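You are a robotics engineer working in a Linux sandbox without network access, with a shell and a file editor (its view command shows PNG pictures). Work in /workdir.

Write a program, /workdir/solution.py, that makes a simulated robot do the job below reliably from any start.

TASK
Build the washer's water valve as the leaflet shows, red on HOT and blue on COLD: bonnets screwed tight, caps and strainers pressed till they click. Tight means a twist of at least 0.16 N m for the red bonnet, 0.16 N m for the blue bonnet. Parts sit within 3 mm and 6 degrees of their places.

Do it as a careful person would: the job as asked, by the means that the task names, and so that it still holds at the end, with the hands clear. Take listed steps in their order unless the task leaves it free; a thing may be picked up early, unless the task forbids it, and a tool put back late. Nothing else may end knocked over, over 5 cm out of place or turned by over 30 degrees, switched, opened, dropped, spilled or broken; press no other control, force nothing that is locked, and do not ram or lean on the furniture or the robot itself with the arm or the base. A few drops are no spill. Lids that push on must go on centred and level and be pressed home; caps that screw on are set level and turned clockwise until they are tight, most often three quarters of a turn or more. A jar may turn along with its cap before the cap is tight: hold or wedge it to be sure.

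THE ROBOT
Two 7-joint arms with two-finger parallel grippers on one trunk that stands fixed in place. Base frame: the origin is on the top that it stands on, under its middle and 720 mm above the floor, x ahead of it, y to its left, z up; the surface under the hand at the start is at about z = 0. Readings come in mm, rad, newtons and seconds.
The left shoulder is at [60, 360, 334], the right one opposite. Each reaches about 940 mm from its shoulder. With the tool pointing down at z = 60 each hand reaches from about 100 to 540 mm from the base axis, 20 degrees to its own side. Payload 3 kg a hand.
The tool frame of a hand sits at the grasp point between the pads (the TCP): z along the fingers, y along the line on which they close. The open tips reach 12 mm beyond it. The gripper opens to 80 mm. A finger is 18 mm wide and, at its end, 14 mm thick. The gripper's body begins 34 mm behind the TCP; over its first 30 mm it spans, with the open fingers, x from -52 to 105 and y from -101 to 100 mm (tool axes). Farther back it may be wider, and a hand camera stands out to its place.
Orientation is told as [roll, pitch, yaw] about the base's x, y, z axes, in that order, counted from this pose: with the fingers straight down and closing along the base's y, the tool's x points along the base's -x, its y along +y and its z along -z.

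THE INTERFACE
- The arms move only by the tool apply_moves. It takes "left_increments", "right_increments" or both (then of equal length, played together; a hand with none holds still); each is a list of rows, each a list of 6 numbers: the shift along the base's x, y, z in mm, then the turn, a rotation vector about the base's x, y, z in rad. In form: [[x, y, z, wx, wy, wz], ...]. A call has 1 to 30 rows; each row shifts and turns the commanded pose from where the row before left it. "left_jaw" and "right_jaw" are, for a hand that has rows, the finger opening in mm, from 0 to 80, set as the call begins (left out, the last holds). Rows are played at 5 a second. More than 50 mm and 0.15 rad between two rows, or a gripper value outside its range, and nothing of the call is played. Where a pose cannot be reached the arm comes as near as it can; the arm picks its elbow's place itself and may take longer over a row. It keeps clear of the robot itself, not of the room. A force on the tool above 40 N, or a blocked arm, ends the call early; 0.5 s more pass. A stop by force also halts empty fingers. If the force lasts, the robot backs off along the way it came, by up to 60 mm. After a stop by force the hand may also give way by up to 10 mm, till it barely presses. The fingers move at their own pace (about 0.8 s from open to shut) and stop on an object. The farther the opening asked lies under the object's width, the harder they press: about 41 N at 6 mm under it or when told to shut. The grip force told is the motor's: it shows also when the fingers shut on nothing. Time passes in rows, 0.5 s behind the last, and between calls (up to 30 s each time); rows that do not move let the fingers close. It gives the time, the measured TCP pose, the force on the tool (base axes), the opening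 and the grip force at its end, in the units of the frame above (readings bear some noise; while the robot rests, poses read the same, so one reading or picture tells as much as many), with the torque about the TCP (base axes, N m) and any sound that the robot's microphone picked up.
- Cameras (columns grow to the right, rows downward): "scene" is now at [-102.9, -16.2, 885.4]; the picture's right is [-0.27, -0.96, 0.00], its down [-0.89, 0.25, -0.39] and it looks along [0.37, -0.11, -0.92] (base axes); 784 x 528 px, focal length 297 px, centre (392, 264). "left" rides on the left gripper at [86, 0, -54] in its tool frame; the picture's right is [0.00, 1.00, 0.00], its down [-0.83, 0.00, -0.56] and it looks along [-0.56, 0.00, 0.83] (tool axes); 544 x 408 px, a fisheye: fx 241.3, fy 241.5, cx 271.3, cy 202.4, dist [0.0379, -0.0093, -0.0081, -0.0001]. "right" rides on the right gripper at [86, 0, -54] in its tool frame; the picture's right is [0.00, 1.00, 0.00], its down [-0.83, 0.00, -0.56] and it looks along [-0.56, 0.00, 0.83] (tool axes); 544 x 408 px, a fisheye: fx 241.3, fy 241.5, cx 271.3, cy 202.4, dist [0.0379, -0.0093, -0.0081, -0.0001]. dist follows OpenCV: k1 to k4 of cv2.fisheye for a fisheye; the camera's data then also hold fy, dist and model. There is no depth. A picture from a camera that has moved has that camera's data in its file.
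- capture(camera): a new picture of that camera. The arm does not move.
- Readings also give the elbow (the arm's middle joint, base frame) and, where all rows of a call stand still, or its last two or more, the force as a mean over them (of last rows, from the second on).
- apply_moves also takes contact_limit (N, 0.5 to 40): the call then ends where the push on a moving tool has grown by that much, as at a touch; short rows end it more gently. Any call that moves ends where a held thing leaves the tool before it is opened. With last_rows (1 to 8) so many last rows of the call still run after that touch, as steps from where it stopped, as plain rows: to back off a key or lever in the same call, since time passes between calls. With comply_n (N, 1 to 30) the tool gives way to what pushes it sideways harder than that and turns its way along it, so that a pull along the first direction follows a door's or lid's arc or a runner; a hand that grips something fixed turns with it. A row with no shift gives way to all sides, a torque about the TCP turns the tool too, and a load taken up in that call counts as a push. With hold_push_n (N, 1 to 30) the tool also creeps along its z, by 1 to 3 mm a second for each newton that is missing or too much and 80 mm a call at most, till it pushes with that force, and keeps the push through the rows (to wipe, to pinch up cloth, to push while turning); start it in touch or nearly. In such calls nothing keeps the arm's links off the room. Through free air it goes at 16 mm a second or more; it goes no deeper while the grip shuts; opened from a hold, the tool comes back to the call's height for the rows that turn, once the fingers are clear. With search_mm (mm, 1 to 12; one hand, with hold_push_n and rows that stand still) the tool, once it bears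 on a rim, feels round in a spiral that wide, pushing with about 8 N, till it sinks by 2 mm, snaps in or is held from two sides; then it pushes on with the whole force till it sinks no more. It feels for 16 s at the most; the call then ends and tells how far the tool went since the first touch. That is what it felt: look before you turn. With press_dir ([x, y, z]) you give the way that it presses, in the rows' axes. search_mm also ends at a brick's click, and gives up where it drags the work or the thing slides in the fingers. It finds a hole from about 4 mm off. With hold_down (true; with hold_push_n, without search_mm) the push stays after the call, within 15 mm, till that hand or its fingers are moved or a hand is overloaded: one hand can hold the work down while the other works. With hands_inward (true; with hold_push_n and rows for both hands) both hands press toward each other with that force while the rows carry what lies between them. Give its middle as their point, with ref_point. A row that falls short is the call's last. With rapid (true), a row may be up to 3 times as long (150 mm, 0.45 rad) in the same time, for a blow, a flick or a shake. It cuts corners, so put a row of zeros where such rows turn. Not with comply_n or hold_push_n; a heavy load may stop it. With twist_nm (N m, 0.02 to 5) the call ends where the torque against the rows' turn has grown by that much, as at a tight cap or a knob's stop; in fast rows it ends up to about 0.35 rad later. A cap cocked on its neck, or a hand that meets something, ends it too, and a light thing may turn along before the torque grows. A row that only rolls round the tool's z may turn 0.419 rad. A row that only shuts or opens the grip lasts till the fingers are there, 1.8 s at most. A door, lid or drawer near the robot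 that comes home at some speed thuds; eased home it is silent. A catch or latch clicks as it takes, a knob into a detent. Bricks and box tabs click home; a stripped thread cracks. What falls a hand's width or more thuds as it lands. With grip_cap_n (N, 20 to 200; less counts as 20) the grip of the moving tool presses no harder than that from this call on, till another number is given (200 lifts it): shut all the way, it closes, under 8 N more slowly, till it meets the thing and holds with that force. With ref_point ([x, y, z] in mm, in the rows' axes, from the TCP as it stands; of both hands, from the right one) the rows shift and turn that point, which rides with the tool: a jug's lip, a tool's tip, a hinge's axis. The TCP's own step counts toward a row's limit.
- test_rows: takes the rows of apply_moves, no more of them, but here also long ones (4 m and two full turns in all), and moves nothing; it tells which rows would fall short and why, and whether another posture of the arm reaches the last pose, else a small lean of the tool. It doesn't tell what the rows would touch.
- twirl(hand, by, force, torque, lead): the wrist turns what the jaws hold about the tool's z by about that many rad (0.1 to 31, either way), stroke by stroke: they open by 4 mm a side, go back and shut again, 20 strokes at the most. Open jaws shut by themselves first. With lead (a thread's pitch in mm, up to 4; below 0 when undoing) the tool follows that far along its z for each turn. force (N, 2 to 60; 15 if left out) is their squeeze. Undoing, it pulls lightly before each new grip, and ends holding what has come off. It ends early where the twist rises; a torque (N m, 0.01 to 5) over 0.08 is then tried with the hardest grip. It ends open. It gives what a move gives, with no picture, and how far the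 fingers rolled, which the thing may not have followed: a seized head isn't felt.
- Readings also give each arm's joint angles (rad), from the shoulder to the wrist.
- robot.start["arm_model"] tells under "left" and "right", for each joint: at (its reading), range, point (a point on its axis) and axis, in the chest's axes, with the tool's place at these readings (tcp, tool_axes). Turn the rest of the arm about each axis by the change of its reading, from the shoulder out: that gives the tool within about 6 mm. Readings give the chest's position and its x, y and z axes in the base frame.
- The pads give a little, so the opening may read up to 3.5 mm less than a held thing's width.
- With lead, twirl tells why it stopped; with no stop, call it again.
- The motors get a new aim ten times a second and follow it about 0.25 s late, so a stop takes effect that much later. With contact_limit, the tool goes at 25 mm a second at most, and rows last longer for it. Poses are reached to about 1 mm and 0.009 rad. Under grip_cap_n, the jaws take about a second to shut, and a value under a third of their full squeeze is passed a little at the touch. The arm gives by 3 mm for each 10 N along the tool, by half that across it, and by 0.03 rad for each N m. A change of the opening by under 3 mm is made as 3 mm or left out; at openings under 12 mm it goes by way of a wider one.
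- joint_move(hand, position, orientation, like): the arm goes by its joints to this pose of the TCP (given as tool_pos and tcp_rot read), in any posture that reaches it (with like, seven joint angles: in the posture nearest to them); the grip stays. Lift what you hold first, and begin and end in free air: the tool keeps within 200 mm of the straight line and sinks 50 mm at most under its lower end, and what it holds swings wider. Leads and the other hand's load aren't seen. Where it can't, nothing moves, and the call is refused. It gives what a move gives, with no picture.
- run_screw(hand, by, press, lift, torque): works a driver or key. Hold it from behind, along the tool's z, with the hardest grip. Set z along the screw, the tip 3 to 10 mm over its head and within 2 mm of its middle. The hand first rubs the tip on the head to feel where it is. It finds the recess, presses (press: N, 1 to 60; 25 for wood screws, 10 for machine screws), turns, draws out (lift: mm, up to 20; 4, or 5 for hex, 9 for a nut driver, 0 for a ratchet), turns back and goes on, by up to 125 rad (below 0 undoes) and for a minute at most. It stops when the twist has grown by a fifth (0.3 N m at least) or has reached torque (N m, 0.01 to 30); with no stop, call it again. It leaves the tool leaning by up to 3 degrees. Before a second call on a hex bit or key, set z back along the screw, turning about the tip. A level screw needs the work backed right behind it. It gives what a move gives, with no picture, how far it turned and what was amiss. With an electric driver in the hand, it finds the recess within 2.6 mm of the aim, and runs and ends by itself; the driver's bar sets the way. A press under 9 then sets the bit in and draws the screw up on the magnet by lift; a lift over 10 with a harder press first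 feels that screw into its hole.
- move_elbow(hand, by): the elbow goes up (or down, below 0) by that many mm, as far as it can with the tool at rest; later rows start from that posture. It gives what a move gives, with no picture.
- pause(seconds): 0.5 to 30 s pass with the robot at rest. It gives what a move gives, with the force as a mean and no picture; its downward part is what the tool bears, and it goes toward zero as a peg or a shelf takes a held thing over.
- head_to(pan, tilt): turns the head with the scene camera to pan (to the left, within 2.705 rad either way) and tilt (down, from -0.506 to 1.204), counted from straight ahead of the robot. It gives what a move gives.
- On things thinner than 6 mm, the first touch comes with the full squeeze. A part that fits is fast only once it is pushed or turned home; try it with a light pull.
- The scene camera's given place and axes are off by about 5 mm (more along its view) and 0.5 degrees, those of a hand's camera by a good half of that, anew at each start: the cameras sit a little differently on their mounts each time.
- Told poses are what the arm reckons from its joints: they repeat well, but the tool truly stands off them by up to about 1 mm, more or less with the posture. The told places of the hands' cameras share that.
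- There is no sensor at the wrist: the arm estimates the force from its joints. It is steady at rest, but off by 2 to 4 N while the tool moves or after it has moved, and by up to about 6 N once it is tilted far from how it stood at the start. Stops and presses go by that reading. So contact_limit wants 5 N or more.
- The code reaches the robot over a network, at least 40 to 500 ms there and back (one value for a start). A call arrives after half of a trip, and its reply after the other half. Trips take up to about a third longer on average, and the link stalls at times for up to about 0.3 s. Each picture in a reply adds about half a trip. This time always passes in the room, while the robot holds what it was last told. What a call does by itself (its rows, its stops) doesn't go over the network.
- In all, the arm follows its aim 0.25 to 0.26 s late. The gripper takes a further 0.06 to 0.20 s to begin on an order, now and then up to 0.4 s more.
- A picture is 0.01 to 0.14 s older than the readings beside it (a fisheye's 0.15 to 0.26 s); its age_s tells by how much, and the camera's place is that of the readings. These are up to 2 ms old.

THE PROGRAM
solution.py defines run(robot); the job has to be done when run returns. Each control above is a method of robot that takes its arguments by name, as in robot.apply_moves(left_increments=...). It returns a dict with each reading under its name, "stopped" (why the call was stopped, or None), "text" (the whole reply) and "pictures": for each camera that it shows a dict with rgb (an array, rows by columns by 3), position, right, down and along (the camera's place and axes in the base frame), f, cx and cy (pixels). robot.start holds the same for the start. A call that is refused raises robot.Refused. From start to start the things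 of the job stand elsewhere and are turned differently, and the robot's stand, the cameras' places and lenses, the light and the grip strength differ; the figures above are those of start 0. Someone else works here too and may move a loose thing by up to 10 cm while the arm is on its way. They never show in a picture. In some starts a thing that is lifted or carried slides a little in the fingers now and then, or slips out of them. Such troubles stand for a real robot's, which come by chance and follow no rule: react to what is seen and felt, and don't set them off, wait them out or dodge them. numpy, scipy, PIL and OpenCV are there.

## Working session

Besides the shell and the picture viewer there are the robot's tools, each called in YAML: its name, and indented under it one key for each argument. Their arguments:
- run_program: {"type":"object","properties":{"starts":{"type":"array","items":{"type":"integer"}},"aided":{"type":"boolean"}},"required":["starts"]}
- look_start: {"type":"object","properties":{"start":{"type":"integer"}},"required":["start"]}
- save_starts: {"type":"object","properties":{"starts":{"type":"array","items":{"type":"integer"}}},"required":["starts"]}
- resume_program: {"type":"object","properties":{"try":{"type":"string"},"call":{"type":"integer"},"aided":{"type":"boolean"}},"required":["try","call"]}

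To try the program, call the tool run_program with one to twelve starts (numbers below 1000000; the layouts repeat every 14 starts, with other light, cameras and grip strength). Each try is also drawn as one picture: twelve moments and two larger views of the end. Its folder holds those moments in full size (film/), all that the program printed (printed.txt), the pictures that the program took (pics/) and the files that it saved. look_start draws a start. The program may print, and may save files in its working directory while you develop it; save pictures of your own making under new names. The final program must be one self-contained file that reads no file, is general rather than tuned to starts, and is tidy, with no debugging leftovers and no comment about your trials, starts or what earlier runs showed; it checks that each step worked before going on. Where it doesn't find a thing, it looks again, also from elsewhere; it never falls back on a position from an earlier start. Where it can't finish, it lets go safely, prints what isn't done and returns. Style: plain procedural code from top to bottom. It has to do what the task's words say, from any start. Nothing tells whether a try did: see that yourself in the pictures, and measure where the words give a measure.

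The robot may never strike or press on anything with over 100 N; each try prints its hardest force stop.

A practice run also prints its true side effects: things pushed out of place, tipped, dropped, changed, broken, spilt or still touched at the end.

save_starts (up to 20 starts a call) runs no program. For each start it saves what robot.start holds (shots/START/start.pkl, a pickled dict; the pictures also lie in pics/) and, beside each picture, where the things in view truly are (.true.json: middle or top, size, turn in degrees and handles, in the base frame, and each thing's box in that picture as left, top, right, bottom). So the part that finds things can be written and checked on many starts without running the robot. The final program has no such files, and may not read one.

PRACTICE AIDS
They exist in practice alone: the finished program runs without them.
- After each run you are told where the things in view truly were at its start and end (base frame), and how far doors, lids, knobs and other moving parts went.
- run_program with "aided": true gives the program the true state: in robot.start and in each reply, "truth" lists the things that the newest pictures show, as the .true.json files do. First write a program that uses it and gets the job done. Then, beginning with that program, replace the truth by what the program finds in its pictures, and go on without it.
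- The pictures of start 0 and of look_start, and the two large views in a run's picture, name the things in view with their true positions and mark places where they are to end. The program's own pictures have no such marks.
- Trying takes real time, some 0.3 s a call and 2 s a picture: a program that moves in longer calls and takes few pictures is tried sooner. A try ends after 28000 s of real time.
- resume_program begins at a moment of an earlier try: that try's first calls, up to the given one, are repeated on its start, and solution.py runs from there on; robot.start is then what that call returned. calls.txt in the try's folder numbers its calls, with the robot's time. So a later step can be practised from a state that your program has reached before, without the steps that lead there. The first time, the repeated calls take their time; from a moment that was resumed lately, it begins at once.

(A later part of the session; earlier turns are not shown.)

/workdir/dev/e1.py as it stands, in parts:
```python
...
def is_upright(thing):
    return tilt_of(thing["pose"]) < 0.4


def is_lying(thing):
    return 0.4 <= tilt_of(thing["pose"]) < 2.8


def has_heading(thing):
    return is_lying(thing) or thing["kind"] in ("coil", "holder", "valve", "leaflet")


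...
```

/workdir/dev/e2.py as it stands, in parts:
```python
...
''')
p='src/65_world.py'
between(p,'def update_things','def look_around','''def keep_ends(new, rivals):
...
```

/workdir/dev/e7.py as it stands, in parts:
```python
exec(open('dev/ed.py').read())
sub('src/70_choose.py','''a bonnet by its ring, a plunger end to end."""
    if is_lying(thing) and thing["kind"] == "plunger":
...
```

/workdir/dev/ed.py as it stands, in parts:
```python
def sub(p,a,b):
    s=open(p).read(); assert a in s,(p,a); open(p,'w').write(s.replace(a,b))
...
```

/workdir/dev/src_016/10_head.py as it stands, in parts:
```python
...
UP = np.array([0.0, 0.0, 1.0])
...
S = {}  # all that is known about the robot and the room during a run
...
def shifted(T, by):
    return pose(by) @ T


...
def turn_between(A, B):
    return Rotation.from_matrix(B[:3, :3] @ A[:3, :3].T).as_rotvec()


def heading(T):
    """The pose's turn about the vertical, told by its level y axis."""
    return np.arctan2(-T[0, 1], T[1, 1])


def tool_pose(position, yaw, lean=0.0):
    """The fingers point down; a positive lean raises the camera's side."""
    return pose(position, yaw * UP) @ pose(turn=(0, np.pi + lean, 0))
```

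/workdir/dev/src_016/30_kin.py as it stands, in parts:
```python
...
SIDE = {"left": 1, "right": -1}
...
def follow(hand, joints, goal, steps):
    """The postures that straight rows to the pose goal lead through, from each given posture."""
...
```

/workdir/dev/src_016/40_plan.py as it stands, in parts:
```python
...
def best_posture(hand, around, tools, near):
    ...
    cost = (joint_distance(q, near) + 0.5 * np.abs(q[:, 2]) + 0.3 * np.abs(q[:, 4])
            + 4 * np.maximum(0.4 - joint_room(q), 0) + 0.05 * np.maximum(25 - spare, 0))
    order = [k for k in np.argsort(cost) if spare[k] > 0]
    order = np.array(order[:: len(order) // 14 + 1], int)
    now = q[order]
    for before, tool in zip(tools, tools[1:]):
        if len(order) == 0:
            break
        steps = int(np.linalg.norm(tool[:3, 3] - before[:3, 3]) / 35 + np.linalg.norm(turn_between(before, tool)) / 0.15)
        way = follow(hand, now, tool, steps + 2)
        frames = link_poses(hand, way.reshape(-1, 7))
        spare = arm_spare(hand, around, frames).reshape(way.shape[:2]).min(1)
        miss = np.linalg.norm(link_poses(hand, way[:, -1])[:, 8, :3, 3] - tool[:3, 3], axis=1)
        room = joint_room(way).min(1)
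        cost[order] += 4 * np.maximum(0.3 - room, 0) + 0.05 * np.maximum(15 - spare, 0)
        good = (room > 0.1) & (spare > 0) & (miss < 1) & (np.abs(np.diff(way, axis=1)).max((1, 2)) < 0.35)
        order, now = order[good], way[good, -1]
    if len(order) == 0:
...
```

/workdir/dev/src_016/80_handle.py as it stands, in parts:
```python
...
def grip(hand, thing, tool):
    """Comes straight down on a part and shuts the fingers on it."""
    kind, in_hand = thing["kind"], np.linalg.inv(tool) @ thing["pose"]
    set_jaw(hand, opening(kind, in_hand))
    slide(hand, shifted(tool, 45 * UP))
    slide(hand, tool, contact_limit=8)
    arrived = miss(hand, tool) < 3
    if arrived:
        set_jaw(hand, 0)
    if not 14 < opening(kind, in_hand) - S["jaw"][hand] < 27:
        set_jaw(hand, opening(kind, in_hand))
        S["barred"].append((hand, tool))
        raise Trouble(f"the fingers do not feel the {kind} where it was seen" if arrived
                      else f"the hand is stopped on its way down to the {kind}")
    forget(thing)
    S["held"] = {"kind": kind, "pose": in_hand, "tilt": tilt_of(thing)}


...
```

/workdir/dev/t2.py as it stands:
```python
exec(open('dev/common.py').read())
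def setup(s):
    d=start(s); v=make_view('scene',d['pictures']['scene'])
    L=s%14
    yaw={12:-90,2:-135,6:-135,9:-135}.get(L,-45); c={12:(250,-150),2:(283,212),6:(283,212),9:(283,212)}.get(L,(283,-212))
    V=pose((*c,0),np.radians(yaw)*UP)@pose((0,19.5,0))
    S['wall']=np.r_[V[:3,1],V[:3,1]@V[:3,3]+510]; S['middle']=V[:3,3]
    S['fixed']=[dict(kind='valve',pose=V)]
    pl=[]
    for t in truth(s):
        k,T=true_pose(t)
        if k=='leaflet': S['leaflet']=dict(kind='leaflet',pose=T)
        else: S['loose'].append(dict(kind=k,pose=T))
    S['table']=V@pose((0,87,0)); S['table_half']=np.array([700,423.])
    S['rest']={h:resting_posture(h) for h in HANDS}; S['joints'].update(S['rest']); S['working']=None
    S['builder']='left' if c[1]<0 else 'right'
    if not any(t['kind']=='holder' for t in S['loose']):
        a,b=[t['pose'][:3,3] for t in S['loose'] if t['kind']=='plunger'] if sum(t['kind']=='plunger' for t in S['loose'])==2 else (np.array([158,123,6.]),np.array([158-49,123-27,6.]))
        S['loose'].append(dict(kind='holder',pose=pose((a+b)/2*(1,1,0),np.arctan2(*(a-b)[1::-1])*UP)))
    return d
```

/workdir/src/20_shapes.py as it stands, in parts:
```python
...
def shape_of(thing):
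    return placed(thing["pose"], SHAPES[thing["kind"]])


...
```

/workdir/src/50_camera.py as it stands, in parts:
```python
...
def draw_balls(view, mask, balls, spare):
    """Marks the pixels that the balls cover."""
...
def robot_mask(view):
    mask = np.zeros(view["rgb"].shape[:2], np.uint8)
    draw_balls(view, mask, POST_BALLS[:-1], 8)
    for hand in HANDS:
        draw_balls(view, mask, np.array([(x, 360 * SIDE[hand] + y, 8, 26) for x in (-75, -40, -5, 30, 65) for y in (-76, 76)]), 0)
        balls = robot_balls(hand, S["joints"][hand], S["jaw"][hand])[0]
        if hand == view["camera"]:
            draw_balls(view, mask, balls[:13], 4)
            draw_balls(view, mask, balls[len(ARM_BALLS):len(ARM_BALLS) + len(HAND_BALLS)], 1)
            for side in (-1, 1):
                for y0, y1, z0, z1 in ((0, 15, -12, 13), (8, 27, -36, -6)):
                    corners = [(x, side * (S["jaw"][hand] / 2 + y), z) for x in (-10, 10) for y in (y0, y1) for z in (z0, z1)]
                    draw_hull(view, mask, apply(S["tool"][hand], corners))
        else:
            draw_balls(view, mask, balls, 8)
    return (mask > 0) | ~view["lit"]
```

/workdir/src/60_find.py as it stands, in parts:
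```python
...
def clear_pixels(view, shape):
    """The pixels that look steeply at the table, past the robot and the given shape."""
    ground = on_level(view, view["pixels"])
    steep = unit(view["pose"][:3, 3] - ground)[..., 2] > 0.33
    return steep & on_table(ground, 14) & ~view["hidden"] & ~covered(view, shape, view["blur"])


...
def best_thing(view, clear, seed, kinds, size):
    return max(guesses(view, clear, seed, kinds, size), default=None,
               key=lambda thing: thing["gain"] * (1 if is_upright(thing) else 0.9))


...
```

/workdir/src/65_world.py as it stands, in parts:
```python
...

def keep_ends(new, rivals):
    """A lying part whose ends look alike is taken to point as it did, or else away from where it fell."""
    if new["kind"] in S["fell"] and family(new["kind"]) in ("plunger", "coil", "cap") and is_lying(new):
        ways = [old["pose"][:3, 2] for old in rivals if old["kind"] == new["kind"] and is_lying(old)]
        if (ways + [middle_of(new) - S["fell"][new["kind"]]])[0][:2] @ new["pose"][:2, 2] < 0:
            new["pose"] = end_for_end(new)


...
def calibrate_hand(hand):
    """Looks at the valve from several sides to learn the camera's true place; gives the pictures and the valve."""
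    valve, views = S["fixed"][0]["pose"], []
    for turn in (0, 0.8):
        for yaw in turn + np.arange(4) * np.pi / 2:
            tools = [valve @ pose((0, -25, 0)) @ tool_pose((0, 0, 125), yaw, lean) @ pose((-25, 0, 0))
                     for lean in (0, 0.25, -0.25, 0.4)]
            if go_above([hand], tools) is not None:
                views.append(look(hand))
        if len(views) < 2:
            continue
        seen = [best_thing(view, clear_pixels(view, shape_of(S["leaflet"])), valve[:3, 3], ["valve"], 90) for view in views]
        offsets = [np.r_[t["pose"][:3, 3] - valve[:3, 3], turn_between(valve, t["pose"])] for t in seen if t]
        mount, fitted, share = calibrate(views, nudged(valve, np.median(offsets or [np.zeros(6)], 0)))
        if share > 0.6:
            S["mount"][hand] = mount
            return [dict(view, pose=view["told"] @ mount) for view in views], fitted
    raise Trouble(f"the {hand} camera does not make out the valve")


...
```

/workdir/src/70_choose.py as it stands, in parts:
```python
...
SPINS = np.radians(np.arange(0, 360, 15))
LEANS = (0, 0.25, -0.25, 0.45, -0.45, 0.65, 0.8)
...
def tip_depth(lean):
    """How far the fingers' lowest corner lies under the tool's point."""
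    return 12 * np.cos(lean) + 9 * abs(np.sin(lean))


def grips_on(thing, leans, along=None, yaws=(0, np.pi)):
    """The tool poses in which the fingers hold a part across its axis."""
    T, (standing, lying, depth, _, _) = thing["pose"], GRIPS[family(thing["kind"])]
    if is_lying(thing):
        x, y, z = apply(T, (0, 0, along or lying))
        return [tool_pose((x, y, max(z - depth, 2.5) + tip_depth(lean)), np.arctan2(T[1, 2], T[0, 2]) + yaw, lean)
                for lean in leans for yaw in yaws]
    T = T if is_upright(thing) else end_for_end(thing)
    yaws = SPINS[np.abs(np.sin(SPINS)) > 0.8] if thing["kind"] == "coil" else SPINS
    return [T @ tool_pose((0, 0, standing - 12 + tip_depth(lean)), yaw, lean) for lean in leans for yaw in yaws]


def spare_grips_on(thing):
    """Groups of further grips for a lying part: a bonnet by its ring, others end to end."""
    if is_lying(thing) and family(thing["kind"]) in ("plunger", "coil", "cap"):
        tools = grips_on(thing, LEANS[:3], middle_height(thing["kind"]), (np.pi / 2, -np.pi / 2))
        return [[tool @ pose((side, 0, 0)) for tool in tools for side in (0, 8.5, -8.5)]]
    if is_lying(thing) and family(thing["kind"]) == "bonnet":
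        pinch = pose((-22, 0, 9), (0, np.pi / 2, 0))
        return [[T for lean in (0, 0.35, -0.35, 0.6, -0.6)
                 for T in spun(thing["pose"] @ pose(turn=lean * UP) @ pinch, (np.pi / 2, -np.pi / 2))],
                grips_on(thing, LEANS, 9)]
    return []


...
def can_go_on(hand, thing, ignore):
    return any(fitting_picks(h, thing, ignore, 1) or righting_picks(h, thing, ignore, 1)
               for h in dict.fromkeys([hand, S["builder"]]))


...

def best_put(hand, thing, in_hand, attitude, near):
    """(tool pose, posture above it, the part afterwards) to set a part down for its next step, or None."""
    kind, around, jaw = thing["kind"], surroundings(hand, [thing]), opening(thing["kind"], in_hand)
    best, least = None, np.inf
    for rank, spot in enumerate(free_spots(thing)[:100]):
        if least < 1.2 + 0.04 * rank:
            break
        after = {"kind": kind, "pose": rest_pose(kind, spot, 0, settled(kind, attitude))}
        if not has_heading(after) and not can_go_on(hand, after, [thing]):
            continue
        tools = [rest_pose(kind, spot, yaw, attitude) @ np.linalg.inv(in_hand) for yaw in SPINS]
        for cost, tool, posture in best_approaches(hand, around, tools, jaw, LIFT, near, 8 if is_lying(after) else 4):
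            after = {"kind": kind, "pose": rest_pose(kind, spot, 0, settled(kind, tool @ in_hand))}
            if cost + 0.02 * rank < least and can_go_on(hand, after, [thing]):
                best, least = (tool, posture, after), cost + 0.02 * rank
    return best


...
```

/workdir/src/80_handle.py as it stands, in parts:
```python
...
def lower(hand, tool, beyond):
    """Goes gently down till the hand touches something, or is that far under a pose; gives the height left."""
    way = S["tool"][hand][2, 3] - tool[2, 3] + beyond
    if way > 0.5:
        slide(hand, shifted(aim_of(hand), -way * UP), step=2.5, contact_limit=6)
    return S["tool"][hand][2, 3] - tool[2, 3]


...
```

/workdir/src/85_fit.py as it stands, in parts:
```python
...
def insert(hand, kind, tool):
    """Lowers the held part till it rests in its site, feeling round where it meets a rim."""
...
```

```bash
cd /workdir; cat src/80_handle.py src/85_fit.py src/90_run.py; cat dev/trace.py dev/inject.py
```

```text
# ---------------------------------------------------------------- taking parts and setting them down

def forget(thing):
    S["loose"] = [t for t in S["loose"] if t is not thing]


def has_room(around, tool, jaw):
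    """Whether the hand can still come straight down to a pose, now that the things around it are seen afresh."""
    balls = carried(np.array([shifted(tool, z * UP) for z in (0, 20, 40)]), hand_balls(jaw))
    return shape_gap(balls, around["shape"]).min() > 0.5


def lower(hand, tool, beyond):
    """Goes gently down till the hand touches something, or is that far under a pose; gives the height left."""
    way = S["tool"][hand][2, 3] - tool[2, 3] + beyond
    if way > 0.5:
        slide(hand, shifted(aim_of(hand), -way * UP), step=2.5, contact_limit=6)
    return S["tool"][hand][2, 3] - tool[2, 3]


def is_hollow(view, cap):
    """Whether a standing cap shows its dark bore."""
    top = middle_of(cap) + middle_height(cap["kind"]) * UP
    bore, rim = (sample(view["colour"][..., 0], project(view, ring_edge(*top, r)[:, :3])).mean() for r in (4, 10.4))
    return bore < rim - 0.3


def look_closely(hand, thing):
    """A part as the hand's camera shows it now, or None; its former pose is tried along with the fresh sighting."""
    view, seen = look_around(hand)
    kind = thing["kind"]
    rivals = [new for new in seen if new["kind"] == kind and apart(new, thing) < 45]
    if kind != "plunger":
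        clear = loose_pixels(view)
        more = guesses(view, clear, heart_of(thing), [kind], 42) if kind in S["fell"] else []
        rivals += [new for new in more + [polished(view, clear, thing, 42)] if is_plain(new)]
    others = S["fixed"] + S["loose"]
    now = max((sharpened(view, rival, others) for rival in rivals), key=lambda t: t["share"] * t["gain"], default=None)
    if now is None and kind == "plunger":  # its steel may mirror the table, and show by its edges alone
        now = next((t for t in [sharpened(view, thing, others)] if t["share"] > 0.6), None)
    forget(thing)
    if now is None:
        S["lost at"] = middle_of(thing)
        return None
    if family(kind) == "cap" and not is_lying(now) and is_hollow(view, now) == is_upright(now):
        now["pose"] = end_for_end(now)
    axis = now["pose"][:3, 2]
    if kind != "coil" and axis @ thing["pose"][:3, 2] > 0.9:  # a round part is taken to have kept its spin
        now["pose"] = now["pose"] @ pose(turn=(turn_between(now["pose"], thing["pose"]) @ axis) * UP)
    S["loose"] = [old for old in S["loose"] if not is_same(old, now)] + [now]
    return now


def grip(hand, thing, tool):
    """Comes straight down on a part and shuts the fingers on it; for a lying plunger they go down to the ground."""
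    kind, jaw = thing["kind"], opening(thing["kind"], np.linalg.inv(tool) @ thing["pose"])
    set_jaw(hand, jaw)
    slide(hand, shifted(tool, 45 * UP))
    slide(hand, tool, contact_limit=8)
    arrived = miss(hand, tool) < 3
    if arrived and kind == "plunger" and is_lying(thing):
        tool = shifted(tool, lower(hand, tool, 4) * UP)
    if arrived:
        set_jaw(hand, 0)
    if not 14 < jaw - S["jaw"][hand] < 27:
        set_jaw(hand, jaw)
        S["barred"].append((hand, tool))
        S["lost at"] = middle_of(thing)
        raise Trouble(f"the fingers do not feel the {kind} where it was seen" if arrived
                      else f"the hand is stopped on its way down to the {kind}")
    forget(thing)
    S["held"] = {"kind": kind, "pose": np.linalg.inv(tool) @ thing["pose"], "attitude": settled(kind, thing["pose"])}


def pick(hand, thing, tool, posture):
    """Looks at a part from above, grips it and lifts it; tells False if things no longer stand as planned."""
    now = look_closely(hand, thing) if approach(hand, tool, posture) else None
    if now is None or apart(now, thing) > 14 or np.linalg.norm(turn_between(thing["pose"], now["pose"])) > 0.3:
        return False
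    in_hand = np.linalg.inv(tool) @ thing["pose"]
    tool = now["pose"] @ np.linalg.inv(in_hand)
    if not has_room(surroundings(hand, [now]), tool, opening(now["kind"], in_hand)):
        return False
    grip(hand, now, tool)
    rise(hand)
    return True


def measure_hold(hand, view):
    """Brings the held part's pose in the hand up to date; it may have slid down between the fingers."""
    check_hold(hand)
    tool, held = S["tool"][hand], S["held"]
    before = dict(held, pose=tool @ held["pose"])
    starts = [shifted(before["pose"], -drop * UP) for drop in np.arange(0, 10, 1.5)]
    after = best_fit(view, before, starts, [0.5, 0.6, 1, 0.005, 0.02, 1e-3], tool)
    held["pose"] = np.linalg.inv(tool) @ after["pose"]


def let_go(hand):
    """Opens the fingers, and lifts them clear."""
    check_hold(hand)
    set_jaw(hand, opening(S["held"]["kind"], S["held"]["pose"]))
    S["held"] = None
    rise(hand)
    set_jaw(hand, 80)


def put(hand, attitude):
    """Sets the held part down on a free place of the table."""
    held, kind = S["held"], S["held"]["kind"]
    for _ in range(5):
        thing = dict(held, pose=S["tool"][hand] @ held["pose"])
        plan = best_put(hand, thing, held["pose"], attitude, S["joints"][hand])
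        if plan is None:
            break
        tool, posture, after = plan
        place = tool @ held["pose"]
        if not approach(hand, tool, posture):
            continue
        measure_hold(hand, look_around(hand)[0])
        tool, around = place @ np.linalg.inv(held["pose"]), surroundings(hand)
        load = carried(tool[None], load_balls(hand))
        if has_room(around, tool, opening(kind, held["pose"])) and shape_gap(load, around["shape"]) > 5:
            slide(hand, shifted(tool, 14 * UP))
            if lower(hand, tool, 6) > 9:
                S["barred"].append((hand, tool))
                rise(hand)
                continue
            let_go(hand)
            S["loose"].append(dict(after, error=12.0, fit=1.0))
            look_around(hand)
            return
    raise Trouble(f"there is no place to set the {kind} down")


def first_step(kind):
    for thing in known(kind):
        step = next_step(thing)
        if step:
            return thing, step
    S["loose"], S["barred"] = [thing for thing in S["loose"] if thing["kind"] != kind], []
    raise Trouble(f"no hand can get at the {kind}")


def fetch(kind):
    """Brings a part into a hand that can fit it, by way of the table and the other hand where needed."""
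    for _ in range(14):
        if not known(kind):
            search(kind)
        thing, (hand, tool, posture, attitude) = first_step(kind)
        if pick(hand, thing, tool, posture):
            if attitude is None:
                return
            put(hand, attitude)
    raise Trouble(f"the {kind} does not come to hand")


# ---------------------------------------------------------------- fitting parts to the valve

TIGHT = 0.22  # N m, with a margin over the 0.16 asked for
PITCH = 2.0


def bring_above(hand, attempt):
    """Carries the held part over its site and looks at both; gives the tool's pose for the part being home."""
    held, valve = S["held"], S["fixed"][0]["pose"]
    for _ in range(4):
        found = ways_home(hand, held["pose"], 3 + attempt)
        if not found:
            break
        _, tool, posture = found[attempt % len(found)]
        if approach(hand, tool, posture):
            place, view = np.linalg.inv(valve) @ tool @ held["pose"], look(hand)
            measure_hold(hand, view)
            return fit_valve(view, valve) @ place @ np.linalg.inv(held["pose"])
    put(hand, held["attitude"])
    raise Trouble(f"the hand has no room to fit the {held['kind']} as it holds it")


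def insert(hand, kind, tool):
    """Lowers the held part till it rests in its site, feeling round where it meets a rim."""
    _, _, _, entry, rest = SITES[family(kind)]
    slide(hand, shifted(tool, (entry + 5) * UP))
    for _ in range(3):
        left = lower(hand, tool, 3)
        check_hold(hand)
        if left < rest + 2.5:
            return
        play(hand, np.zeros((5, 6)), hold_push_n=8, search_mm=4, press_dir=[0, 0, -1])
    raise Trouble(f"the {kind} does not go in")


def press(hand, kind):
    for force in (12, 18, 24, 30):
        if not S["clicked"]:
            play(hand, np.zeros((8, 6)), hold_push_n=force, press_dir=[0, 0, -1])
    if not S["clicked"]:
        raise Trouble(f"the {kind} does not click")


def screw(hand, kind):
    """Turns the bonnet till the twist shows it tight; one that binds early is taken off again."""
    turned = 0.0
    for _ in range(4):
        reply = note(S["robot"].twirl(hand=hand, by=12, force=30, torque=TIGHT, lead=PITCH))
        turned += reply["fingers rolled"]
        if reply["stopped"]:
            break
    if turned > 12 and "twist" in str(reply["stopped"]):
        return
    note(S["robot"].twirl(hand=hand, by=-min(turned + 3, 30), force=40, lead=-PITCH))
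    set_jaw(hand, 0)
    raise Trouble(f"the {kind} does not screw down")


def seen_on_site(view):
    """The part in work as a picture shows it on its site, or None."""
    home = S["home"]
    patch = backdrop(view, heart_of(home))
    heights = range(0, min(SITES[family(home["kind"])][3], 21) + 1, 3)
    _, thing = max(((z, dict(home, pose=shifted(home["pose"], z * UP))) for z in heights),
                   key=lambda guess: evidence(patch, guess[1]).sum() * (1 - 0.02 * guess[0]))
    if home["kind"] == "coil":
        thing = max((dict(home, pose=T) for T in spun(thing["pose"], SPINS)), key=lambda t: evidence(patch, t).sum())
        starts = spun(thing["pose"], np.linspace(-0.21, 0.21, 7))
        thing = best_fit(view, thing, starts, [1, 1, 1, 1e-3, 1e-3, 0.1], thing["pose"], S["fixed"])
    gains = evidence(patch, thing)
    return thing if gains.sum() > -0.15 * np.abs(gains).sum() else None


def look_at_site():
    """Looks at the site of the part in work, for a coil from the terminals' side; gives the part there, or None."""
    kind, T = S["home"]["kind"], S["home"]["pose"]
    tools = [tool for tool in grips_on(S["home"], [0]) if is_in_view(kind, np.linalg.inv(tool) @ T)]
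    if go_above(fitters(kind), tools, 40, SITES[family(kind)][2]) is None:
        raise Trouble(f"no hand gets above the place for the {kind}")
    return seen_on_site(look(S["working"]))


def fit_part(attempt):
    """Takes the held part home, and makes sure of it: by the twist, by the click, or else by a look."""
    hand, kind = S["working"], S["held"]["kind"]
    tool = bring_above(hand, attempt)
    S["clicked"] = False
    insert(hand, kind, tool)
    if family(kind) == "bonnet":
        screw(hand, kind)
    if family(kind) in ("cap", "strainer"):
        press(hand, kind)
    let_go(hand)
    if kind in ("diaphragm", "plunger", "coil"):
        thing = look_at_site()
        if thing is None or abs(turn_between(thing["pose"], S["home"]["pose"])[2]) > 0.055:
            raise Trouble(f"the {kind} does not sit right")


def recover():
    """Lifts the hand clear after a mishap; an empty hand looks around, and takes up a part that lies on the site."""
    hand = S["working"]
    if hand:
        rise(hand)
    if hand is None or S["held"]:
        return
    set_jaw(hand, 80)
    look_around(hand, 300)
    thing = look_at_site()
    if thing:
        kind = thing["kind"]
        tools = [tool for tool in grips_on(thing, [0]) if can_fit(S["working"], np.linalg.inv(tool) @ thing["pose"])]
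        tool = go_above([S["working"]], tools or grips_on(thing, [0]), opening(kind, DOWN), LIFT)
        if tool is None:
            raise Trouble(f"no hand can get at the {kind} on the valve")
        grip(S["working"], thing, tool)
        rise(S["working"])


def install(kind, colour):
    y, z = SITES[family(kind)][:2]
    S["home"] = {"kind": kind, "pose": S["fixed"][0]["pose"] @ pose((SEAT_X[colour], y, z))}
    for attempt in range(10):
        S["can fit"] = {}
        try:
            if attempt:
                recover()
            if S["held"] is None:
                fetch(kind)
            fit_part(attempt)
            S["fixed"].append(S["home"])
            return
        except Trouble as trouble:
            print(f"{trouble}; trying again")
    raise Trouble(f"the {kind} could not be fitted")


# ---------------------------------------------------------------- the job

def withdraw():
    """Puts down what a hand still holds, and takes the arm out of the way."""
    hand, S["barred"] = S["working"], []
    if hand:
        rise(hand)
        if S["held"]:
            put(hand, S["held"]["attitude"])
        set_jaw(hand, 80)
        park()


def run(robot):
    S.clear()
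    S.update(robot=robot, joints={}, tool={}, aim={}, jaw={}, mount={}, fixed=[], loose=[], held=None, working=None,
             clicked=False, ceiling=0.0, barred=[], fell={}, came={hand: [] for hand in HANDS})
    note(robot.start)
    steps = [(f"{colour} {part}" if part in ("bonnet", "cap") else part, colour)
             for part in ("diaphragm", "bonnet", "plunger", "coil", "cap", "strainer") for colour in SEAT_X]
    try:
        survey()
        while steps:
            install(*steps[0])
            steps.pop(0)
        print("The valve is built.")
    except (Trouble, robot.Refused) as trouble:
        print(f"Stopped: {trouble}.")
        print("Not done:", ", ".join(f"{family(kind)} on the {colour} side" for kind, colour in steps))
    try:
        withdraw()
    except (Trouble, robot.Refused) as trouble:
        print(f"The hands are not put away: {trouble}.")


# ======== development logging only
import pickle, time, traceback
np.set_printoptions(precision=1,suppress=True,linewidth=250)
_N={'black diaphragm':'diaphragm','steel plunger':'plunger','solenoid coil':'coil','red coil cap':'red cap','blue coil cap':'blue cap','inlet strainer':'strainer','plunger holder':'holder'}
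_D={'truth':[],'clock':0,'calls':0,'looks':[]}
_f=open('log.txt','w'); _LIMIT=1900
def _log(*a): print(f"[{_D['calls']:3d} {_D['clock']:4.0f}s]",*a,file=_f,flush=True)
def _true(kind,p):
    c=[t for t in _D['truth'] if _N.get(t['name'],t['name'])==kind]
    if not c: return 'no truth'
    t=min(c,key=lambda t:np.linalg.norm(np.array(t['centre'])-p)); m=np.array(t['centre'],float)
    if kind=='coil': m=m-6.5*(pose(turn=np.radians(t['yaw'])*UP)@pose(turn=(0,np.radians(t['tilt']),0)))[:3,1]
    return f"true-est {m-p} tilt {t['tilt']} yaw {t['yaw']}"
class _Spy:
    def __init__(s,r): s.r=r; s.start=r.start; s.Refused=r.Refused
    def __getattr__(s,name):
        def call(**k):
            try: r=getattr(s.r,name)(**k)
            except s.Refused as e: _log('REFUSED',name,e,np.round(k.get('like',0),2).tolist()); raise
            if _D['clock']>_LIMIT: raise SystemExit
            _D['calls']+=1; _D['clock']=r.get('clock',_D['clock'])
            if name=='capture':
                tr=r.get('truth',[]); _D['truth']=tr.get('things',tr) if isinstance(tr,dict) else tr
                import copy; _D['looks'].append(copy.deepcopy(dict({x:S.get(x) for x in S if x!='robot'},camera=k['camera'],call=_D['calls'],truth=_D['truth'])))
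            h=k.get('hand') or ('left' if 'left_increments' in k else 'right' if 'right_increments' in k else None)
            st=str(r.get('stopped'))
            if h and (name=='twirl' or 'hold_push_n' in k or r.get('heard') or (st!='None' and 'as much as was asked' not in st)):
                _log('    ',name,{a:b for a,b in k.items() if 'increments' not in a and a not in('like','orientation','position','hand','press_dir')},np.array(r[h+'_tool_pos']),'F',r[h+'_ft_force'],'w',r[h+'_grip_width'],st.split(';')[0][-90:],{a:b for a,b in r.items() if not a.startswith(('left_','right_','chest','head','text','clock','stopped','pictures','truth'))})
            return r
        return call
def _wrap(name,before=None,after=None):
    f=globals()[name]
    def g(*a,**k):
        t0=time.process_time(); b=before(*a) if before else None
        r=f(*a,**k)
        if after: after(r,b,time.process_time()-t0,*a)
        return r
    globals()[name]=g
def _fit(t,b,dt,view,thing,st,sp,fr,*a):
    T=t['pose']
    _log('    fit',thing['kind'],'moved',(T[:3,3]-thing['pose'][:3,3])@fr[:3,:3],np.degrees(turn_between(thing['pose'],T)@fr[:3,:3]),f"share {t['share']:.2f}",_true(t['kind'],middle_of(t)),f"est yaw {np.degrees(heading(T)):.0f} tilt {np.degrees(tilt_of(T)):.0f}")
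_wrap('best_fit',None,_fit)
_wrap('fit_valve',None,lambda r,b,dt,v,V:_log('    valve',r[:3,3]-V[:3,3],np.degrees(turn_between(V,r))))
_wrap('seen_on_site',None,lambda r,b,dt,v:_log('    on site',r and (r['pose']-S['home']['pose'])[:3,3],_true(S['home']['kind'],middle_of(S['home']))))
_wrap('travel',None,lambda r,b,dt,h,q:r or _log('TRAVEL FAILED',h,q.round(2).tolist(),'at',S['joints'][h].round(2).tolist(),f'cpu {dt:.0f}'))
_wrap('calibrate',None,lambda r,b,dt,v,V:_log('calibrate',len(v),r[0][:3,3],r[1][:3,3],f'{np.degrees(heading(r[1])):.2f} {r[2]:.2f}'))
_wrap('survey',None,lambda r,b,dt:_log('survey',f'{dt:.0f}s',[(t['kind'],middle_of(t)[:2].round().tolist(),round(t['error'])) for t in S['loose']]))
_wrap('pick',lambda h,t,tool,q:_log('  pick',t['kind'],h,tool[:3,3],f'lean {np.arcsin(tool[2,0]):.2f} tilt {tilt_of(t["pose"]):.2f}'),lambda r,b,dt,h,*a:_log('  picked' if r else '  NOT AS PLANNED','w',S['jaw'][h]))
_wrap('put',lambda h,T:_log('  put',h,f'{tilt_of(T):.2f}'),lambda r,b,dt,h,*a:_log('  was put',S['tool'][h][:3,3],f'cpu {dt:.0f}s'))
_wrap('lower',None,lambda r,b,dt,h,tool,by:_log('    lower',S['tool'][h][:3,3]-tool[:3,3]))
_wrap('search',lambda k:_log('SEARCH',k))
_wrap('recover',lambda *a:_log('RECOVER'))
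_wrap('install',lambda *a:_log('install',*a))
_wrap('fit_part',lambda *a:_log('  fit_part',S['working'],'(helper)'*(S['working']!=S['builder']),*a))
_print=print
def print(*a,**k):
    _print(*a,**k)
    if 'file' not in k: _log('PRINT',*a)
_run=run
def run(robot):
    try: _run(_Spy(robot))
    except SystemExit: _log('TOO LONG')
    except Exception: _log(traceback.format_exc()); raise
    finally: _log('end cpu',time.process_time()); pickle.dump(_D['looks'],open('looks.pkl','wb'))

# ======== development only: let parts slip on purpose
_INJ={'done':set()}
_grip=grip
def grip(hand,thing,tool):
    _grip(hand,thing,tool)
    kind=thing['kind']; key=(kind,len(S['fixed']))
    red=apply(np.linalg.inv(S['fixed'][0]['pose']),S['home']['pose'][:3,3])[0]<0
    if key in _INJ['done'] or family(kind)=='bonnet' or not (red or kind in ('plunger','coil')): return
    _INJ['done'].add(key); rng=_INJ.setdefault('rng',np.random.default_rng(int(abs(S['middle'][0])*1e4)))
    a=rng.uniform(0,2*np.pi); t=rng.uniform(0.5,1)*{'plunger':0.12,'coil':0.6}.get(kind,0.5)
    slide(hand,shifted(aim_of(hand),rng.uniform(55,70)*UP),step=15)
    slide(hand,nudged(aim_of(hand),np.r_[rng.uniform(-3,3,2),0,t*np.cos(a),t*np.sin(a),0]))
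    set_jaw(hand,S['jaw'][hand]+14); S['robot'].pause(seconds=1)
    slide(hand,nudged(aim_of(hand),np.r_[0,0,0,-t*np.cos(a),-t*np.sin(a),0])); set_jaw(hand,0)
    _log('DROPPED',kind,f'{t:.2f}')
_install=install
def install(*a):
    try: _install(*a)
    except Trouble as e:
        _log('FAILED',a,e); _print('FAILED',a,e); S['barred']=[]
        if S['held']: put(S['working'],S['held']['attitude'])
_LIMIT=2800
```

```bash
cd /workdir; cat dev/ed.py dev/t39.py dev/lint.py; ls runs | tail -30
```

```text
def sub(p,a,b):
    s=open(p).read(); assert a in s,(p,a); open(p,'w').write(s.replace(a,b))
def between(p,a,b,new):
    s=open(p).read(); i=s.index(a); j=s.index(b,i) if b else len(s); open(p,'w').write(s[:i]+new+s[j:])
exec(open('dev/t2.py').read())
STEPS=[(f"{c} {p}" if p in ("bonnet","cap") else p,c) for p in ("diaphragm","bonnet","plunger","coil","cap","strainer") for c in SEAT_X]
def plan_all(fall,rng):
    t0=time.time(); out=[]; S['fell']={}
    for kind,colour in STEPS:
        y,z=SITES[family(kind)][:2]
        S['home']=dict(kind=kind,pose=S['fixed'][0]['pose']@pose((SEAT_X[colour],y,z))); S['can fit']={}
        c=[t for t in S['loose'] if t['kind']==kind]
        if not c: continue
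        t=c[0]; o=kind[:6]+':'
        if family(kind) in fall or not fall:
          if fall:
            p=middle_of(t)*(1,1,0); a=rng.uniform(0,6.3); att=attitudes(kind)[1]
            if kind=='plunger':
                H=[x for x in S['loose'] if x['kind']=='holder'][0]
                for _ in range(200):
                    a=rng.uniform(0,6.3); on=rng.random()<0.3
                    q=apply(H['pose'],(rng.uniform(-30,30),rng.uniform(-10,10),0)) if on else p+np.r_[rng.normal(0,35,2),0]
                    T=shifted(rest_pose(kind,q,a,att),22*on*UP)
                    if shape_gap(np.c_[apply(T,[(0,0,z) for z in range(4,52,4)]),np.full(12,4)][None],shapes_of([x for x in S['loose']+S['fixed'] if x is not t]))>0: break
                o+='(on)'*on; t['pose']=T
            else:
                if 'cap' in kind and colour=='blue': att=pose(turn=(0,np.pi,0))
                t['pose']=rest_pose(kind,p+10*np.array([np.cos(a),np.sin(a),0]),a,att)
          for n in range(5):
            t1=time.time()
            st=next_step(t)
            if not st: o+=f"!!!!!!!{middle_of(t)[:2].round()} tilt {tilt_of(t['pose']):.1f}"; break
            hand,tool,q,att=st
            o+=f"{'B' if hand==S['builder'] else 'h'}{np.degrees(np.arcsin(tool[2,0])):.0f}"
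            if att is None: break
            tool2,q2,P=best_put(hand,t,np.linalg.inv(tool)@t['pose'],att,q)
            o+=f">{np.degrees(np.arcsin(tool2[2,0])):.0f}/t{np.degrees(tilt_of(att)):.0f}"+f"[{time.time()-t1:.0f}s]"*(time.time()-t1>8)+" "; t['pose']=P['pose']
          out.append(o)
        S['loose']=[x for x in S['loose'] if x is not t]; S['fixed'].append(S['home'])
    return '; '.join(out)+f' {time.time()-t0:.0f}s'
if __name__=='__main__':
  for s in map(int,sys.argv[2:]):
    setup(s); print(s,plan_all([f for f in sys.argv[1].split(',') if f!='-'],np.random.default_rng(s)),flush=True)
import ast,builtins,glob,re,symtable
src=''.join(open(f).read() for f in sorted(glob.glob('/workdir/src/*.py')))
tree=ast.parse(src); top=symtable.symtable(src,'s','exec')
G={s.get_name() for s in top.get_symbols() if s.is_assigned() or s.is_imported() or s.is_namespace()}
used=set()
def walk(t,path):
    for s in t.get_symbols():
        n=s.get_name()
        if s.is_referenced() and (s.is_global() or t is top):
            used.add(n)
            if n not in G and not hasattr(builtins,n): print('undefined',n,path)
        if t is not top and s.is_local() and not s.is_referenced() and not n.startswith(('_','.')) and not any(n in c.get_frees() for c in t.get_children() if c.get_type()=='function'): print('unused',n,path)
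    for c in t.get_children(): walk(c,path+[c.get_name()])
walk(top,[])
print('unused globals',G-used-{'run'})
defs={n.name:n for n in tree.body if isinstance(n,ast.FunctionDef)}
for c in ast.walk(tree):
    if isinstance(c,ast.Call) and isinstance(c.func,ast.Name) and c.func.id in defs and not any(isinstance(a,ast.Starred) for a in c.args):
        a=defs[c.func.id].args; n=len(c.args)+sum(k.arg in [x.arg for x in a.args] for k in c.keywords)
        if n>len(a.args) or n<len(a.args)-len(a.defaults): print('arity',c.func.id,c.lineno)
for i,l in enumerate(src.split('\n')):
    if len(l)>120: print('long',i+1,len(l))
print(len(src.split('\n')),'lines')
016_start286
016_start287
016_start288
016_start289
016_start290
016_start291
016_start292
016_start293
017_start420
017_start421
017_start422
017_start423
017_start425
017_start426
017_start427
017_start429
017_start430
017_start432
018_start560
018_start561
018_start562
018_start563
018_start564
018_start565
018_start566
018_start568
018_start569
018_start570
018_start572
018_start573
```

```bash
cd /workdir; cat > /tmp/e.py <<'EOF'
import sys; sys.path.insert(0,'dev')
from ed import *
sub('src/80_handle.py','''    """Comes straight down on a part and shuts the fingers on it; for a lying plunger they go down to the ground."""''','''    """Comes straight down on a part and shuts the fingers on it."""''')
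sub('src/80_handle.py','''    if arrived and kind == "plunger" and is_lying(thing):
        tool = shifted(tool, lower(hand, tool, 4) * UP)
''','')
sub('src/80_handle.py','''        plan = best_put(hand, thing, held["pose"], attitude, S["joints"][hand])
''','''        plan = (best_put(hand, thing, held["pose"], attitude, S["joints"][hand])
                or best_put(hand, thing, held["pose"], attitude, S["joints"][hand], anywhere=True))
''')
sub('src/70_choose.py','''def best_put(hand, thing, in_hand, attitude, near):''','''def best_put(hand, thing, in_hand, attitude, near, anywhere=False):''')
sub('src/70_choose.py','''        if not has_heading(after) and not can_go_on(hand, after, [thing]):''','''        if not (anywhere or has_heading(after) or can_go_on(hand, after, [thing])):''')
sub('src/70_choose.py','''            if cost + 0.02 * rank < least and can_go_on(hand, after, [thing]):''','''            if cost + 0.02 * rank < least and (anywhere or can_go_on(hand, after, [thing])):''')
sub('src/70_choose.py','''    yaws = SPINS[np.abs(np.sin(SPINS)) > 0.8] if thing["kind"] == "coil" else SPINS
    return [T @ tool_pose((0, 0, standing - 12 + tip_depth(lean)), yaw, lean) for lean in leans for yaw in yaws]''','''    yaws = SPINS[np.abs(np.sin(SPINS)) > 0.8] if thing["kind"] == "coil" and not along else SPINS
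    return [T @ tool_pose((0, 0, (along or standing) - 12 + tip_depth(lean)), yaw, lean)
            for lean in leans for yaw in yaws]''')
sub('src/70_choose.py','''    """Groups of further grips for a lying part: a bonnet by its ring, others end to end."""
''','''    """Groups of further grips: a standing coil above its terminals, a lying bonnet by its ring, others end to end."""
    if thing["kind"] == "coil" and is_upright(thing):
        return [grips_on(thing, LEANS, 37.5)]
''')
sub('src/40_plan.py','''        steps = int(np.linalg.norm(tool[:3, 3] - before[:3, 3]) / 35 + np.linalg.norm(turn_between(before, tool)) / 0.15)
        way = follow(hand, now, tool, steps + 2)''','''        length, turn = np.linalg.norm((tool - before)[:3, 3]), np.linalg.norm(turn_between(before, tool))
        way = follow(hand, now, tool, int(length / 35 + turn / 0.15) + 2)''')
sub('src/50_camera.py','''        draw_balls(view, mask, np.array([(x, 360 * SIDE[hand] + y, 8, 26) for x in (-75, -40, -5, 30, 65) for y in (-76, 76)]), 0)
''','''        foot = [(x, 360 * SIDE[hand] + y, 8, 26) for x in (-75, -40, -5, 30, 65) for y in (-76, 76)]
        draw_balls(view, mask, np.array(foot), 0)
''')
sub('src/50_camera.py','''                    corners = [(x, side * (S["jaw"][hand] / 2 + y), z) for x in (-10, 10) for y in (y0, y1) for z in (z0, z1)]
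''','''                    corners = [(x, side * (S["jaw"][hand] / 2 + y), z)
                               for x in (-10, 10) for y in (y0, y1) for z in (z0, z1)]
''')
sub('src/65_world.py','''        keep_ends(new, rivals)
        if all(new["error"] < old["error"] + 2 for old in rivals if (old["kind"], new["kind"]) != ("plunger", "holder")):
''','''        keep_ends(new, rivals)
        errors = [old["error"] for old in rivals if (old["kind"], new["kind"]) != ("plunger", "holder")]
        if all(new["error"] < error + 2 for error in errors):
''')
sub('src/65_world.py','''        seen = [best_thing(view, clear_pixels(view, shape_of(S["leaflet"])), valve[:3, 3], ["valve"], 90) for view in views]
''','''        seen = [best_thing(view, clear_pixels(view, shape_of(S["leaflet"])), valve[:3, 3], ["valve"], 90)
                for view in views]
''')
EOF
python /tmp/e.py && python dev/lint.py; cat dev/t2.py | head -40
```

```text
unused T ['placed']
unused by ['grown']
unused jaw ['hand_balls']
unused without ['surroundings']
unused lift ['resting_posture']
unused bend ['resting_posture']
unused side ['robot_mask']
unused y0 ['robot_mask']
unused y1 ['robot_mask']
unused z0 ['robot_mask']
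unused z1 ['robot_mask']
unused b ['shape_edges']
unused corners ['shape_edges']
unused v ['fit_edges', 'offsets']
unused attitude ['guesses']
unused T ['spun']
unused yaw ['calibrate_hand']
unused kind ['known']
unused spot ['look_at']
unused yaws ['grips_on']
unused standing ['grips_on']
unused depth ['grips_on']
unused x ['grips_on']
unused y ['grips_on']
unused z ['grips_on']
unused pinch ['spare_grips_on']
unused here ['best_approaches']
unused most ['righting_picks']
unused thing ['forget']
unused tool ['has_room']
unused T ['look_at_site']
unused globals {'heading'}
1885 lines
exec(open('dev/common.py').read())
def setup(s):
    d=start(s); v=make_view('scene',d['pictures']['scene'])
    L=s%14
    yaw={12:-90,2:-135,6:-135,9:-135}.get(L,-45); c={12:(250,-150),2:(283,212),6:(283,212),9:(283,212)}.get(L,(283,-212))
    V=pose((*c,0),np.radians(yaw)*UP)@pose((0,19.5,0))
    S['wall']=np.r_[V[:3,1],V[:3,1]@V[:3,3]+510]; S['middle']=V[:3,3]
    S['fixed']=[dict(kind='valve',pose=V)]
    pl=[]
    for t in truth(s):
        k,T=true_pose(t)
        if k=='leaflet': S['leaflet']=dict(kind='leaflet',pose=T)
        else: S['loose'].append(dict(kind=k,pose=T))
    S['table']=V@pose((0,87,0)); S['table_half']=np.array([700,423.])
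    S['rest']={h:resting_posture(h) for h in HANDS}; S['joints'].update(S['rest']); S['working']=None
    S['builder']='left' if c[1]<0 else 'right'
    if not any(t['kind']=='holder' for t in S['loose']):
        a,b=[t['pose'][:3,3] for t in S['loose'] if t['kind']=='plunger'] if sum(t['kind']=='plunger' for t in S['loose'])==2 else (np.array([158,123,6.]),np.array([158-49,123-27,6.]))
        S['loose'].append(dict(kind='holder',pose=pose((a+b)/2*(1,1,0),np.arctan2(*(a-b)[1::-1])*UP)))
    return d
```

```bash
cd /workdir; (timeout 560 python dev/t39.py - 0 1 2 3 4 5 6 > /tmp/a.txt 2>&1 &) ; timeout 560 python dev/t39.py - 7 8 9 10 11 12 13 > /tmp/b.txt 2>&1; sleep 15; cat /tmp/a.txt /tmp/b.txt
```

```text
0 diaphr:B-0; diaphr:h-0; red bo:h-23>63/t21[8s] B0; blue b:B14>14/t107 B-23>63/t21 B0; plunge:B-0; plunge:B-0; coil:B-0; coil:B-0; red ca:B-0; blue c:B-14>-14/t0 B-0; strain:B-0; strain:h-0 22s
1 diaphr:B-0; diaphr:B-0; red bo:h-23>63/t21[9s] B-0; blue b:B-19>-19/t107 B-23>63/t21[11s] B-0; plunge:B-0; plunge:B14; coil:B-14>-14/t0 B-0; coil:h-0>-0/t0 B-0; red ca:B-0; blue c:h-0>-0/t0 B-0; strain:B-0; strain:h-0 25s
2 diaphr:B-0; diaphr:h-0; red bo:B40>-46/t21 B-0; blue b:B14>14/t107 B-23>63/t21 B0; plunge:B-0; coil:B-14>-14/t0 B-0; coil:B46>46/t0 B0; red ca:h-0>-0/t0 B-0; blue c:B14>14/t0 B-0; strain:h-0; strain:B-0 25s
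3 diaphr:B-0; diaphr:B-0; red bo:h-23>63/t21 B-0; blue b:B26>26/t107 B-23>63/t21 B0; plunge:B-0; plunge:B-0; coil:B-0; coil:h-0>-0/t0 B-0; red ca:B-0; blue c:h-0>-0/t0[15s] B-0; strain:B-34>-34/t0 B-0; strain:B-0 36s
4 diaphr:B46>46/t0 B0; diaphr:h-0; red bo:h40>-46/t21 B-0; blue b:B-0>0/t107[9s] B-23>63/t21 B-0; plunge:B-0; plunge:B14; coil:B-0; coil:B-0; red ca:B-0; blue c:h-0>-0/t0 B-0; strain:B-34>-34/t0 B-0; strain:B-14>-14/t0 B-0 28s
5 diaphr:B-0; diaphr:h-0; red bo:h-23>63/t21 B-0; blue b:B-0>0/t107[13s] B-23>63/t21 B0; plunge:B-0; plunge:B-0; coil:B-0; coil:B-0; red ca:B-0; blue c:B-0; strain:B46>46/t0 B-0; strain:h-0 29s
7 diaphr:B-0; diaphr:h-0; red bo:h-23>63/t21 B-0; blue b:B-23>63/t21[10s] B-0; plunge:B14; plunge:B26; coil:B-0; coil:B-0; red ca:B-14>-14/t0 B-0; blue c:B-0; strain:B-0; strain:B-0 15s
8 diaphr:B-0; diaphr:B-0; red bo:h-23>63/t21 B-0; blue b:B37>37/t107 B-29>63/t15[9s] B-0; plunge:B-0; plunge:B-0; coil:B-0; coil:B-14>-14/t0 B-0; red ca:B-0; blue c:B-0; strain:B-26>-26/t0 B-0; strain:h-0 31s
9 diaphr:h-0; diaphr:h-0; red bo:B-23>63/t21 B-0; blue b:h-23>63/t21 B0; plunge:B-0; plunge:B-0; coil:B-14>-14/t0 B-0; coil:B-0; red ca:B-0; blue c:B-0; strain:h-0; strain:B-14>-14/t0 B0 18s
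10 diaphr:B-0; diaphr:h-0; red bo:B-23>63/t21[8s] B0; blue b:B-0>0/t107 B-23>63/t21 B-0; plunge:B-0; plunge:B14; coil:B-0; coil:h-0>-0/t0 B-0; red ca:B-26>-26/t0 B-0; blue c:B-0; strain:B-0; strain:B-0 19s
11 diaphr:B-0; diaphr:B-0; red bo:h-23>63/t21 B-0; blue b:h14>14/t107[8s] B40>-46/t21 B-0; plunge:B-0; plunge:B-0; coil:B-0; coil:B-34>-34/t0 B-0; red ca:B-0; strain:B46>46/t0 B-0; strain:h-0 23s
12 diaphr:B-0; diaphr:h-0; red bo:h46>-46/t15[11s] B0; blue b:B40>-46/t21[12s] B0; plunge:B14; plunge:B-14; coil:B-0; coil:B-14>-14/t0 B-0; red ca:B-0; blue c:B-14>-14/t0 B-0; strain:B-0; strain:B-0 27s
13 diaphr:B-0; diaphr:B-0; red bo:B-23>63/t21 B-0; blue b:B-23>63/t21[19s] B-0; plunge:B14; plunge:B14; coil:B-26>-26/t0 B-0; coil:B-0; red ca:B-0; blue c:B-0; strain:B46>46/t0 B0; strain:h-0 30s
```

```bash
cd /workdir; cat > /tmp/e.py <<'EOF'
import sys; sys.path.insert(0,'dev')
from ed import *
h='''def heading(T):
    """The pose's turn about the vertical, told by its level y axis."""
    return np.arctan2(-T[0, 1], T[1, 1])


'''
sub('src/10_head.py',h,'')
sub('dev/trace.py',"_N={","def heading(T): return np.arctan2(-T[0, 1], T[1, 1])\n_N={")
open('dev/common.py','a').write("\ndef heading(T): return np.arctan2(-T[0, 1], T[1, 1])\n")
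EOF
python /tmp/e.py; cat src/*.py > solution.py; python -c "import solution" && python dev/lint.py | grep -v "^unused [a-zA-Z0-9]* \["; cp -r src dev/src_019
```

```text
unused globals set()
1880 lines
```

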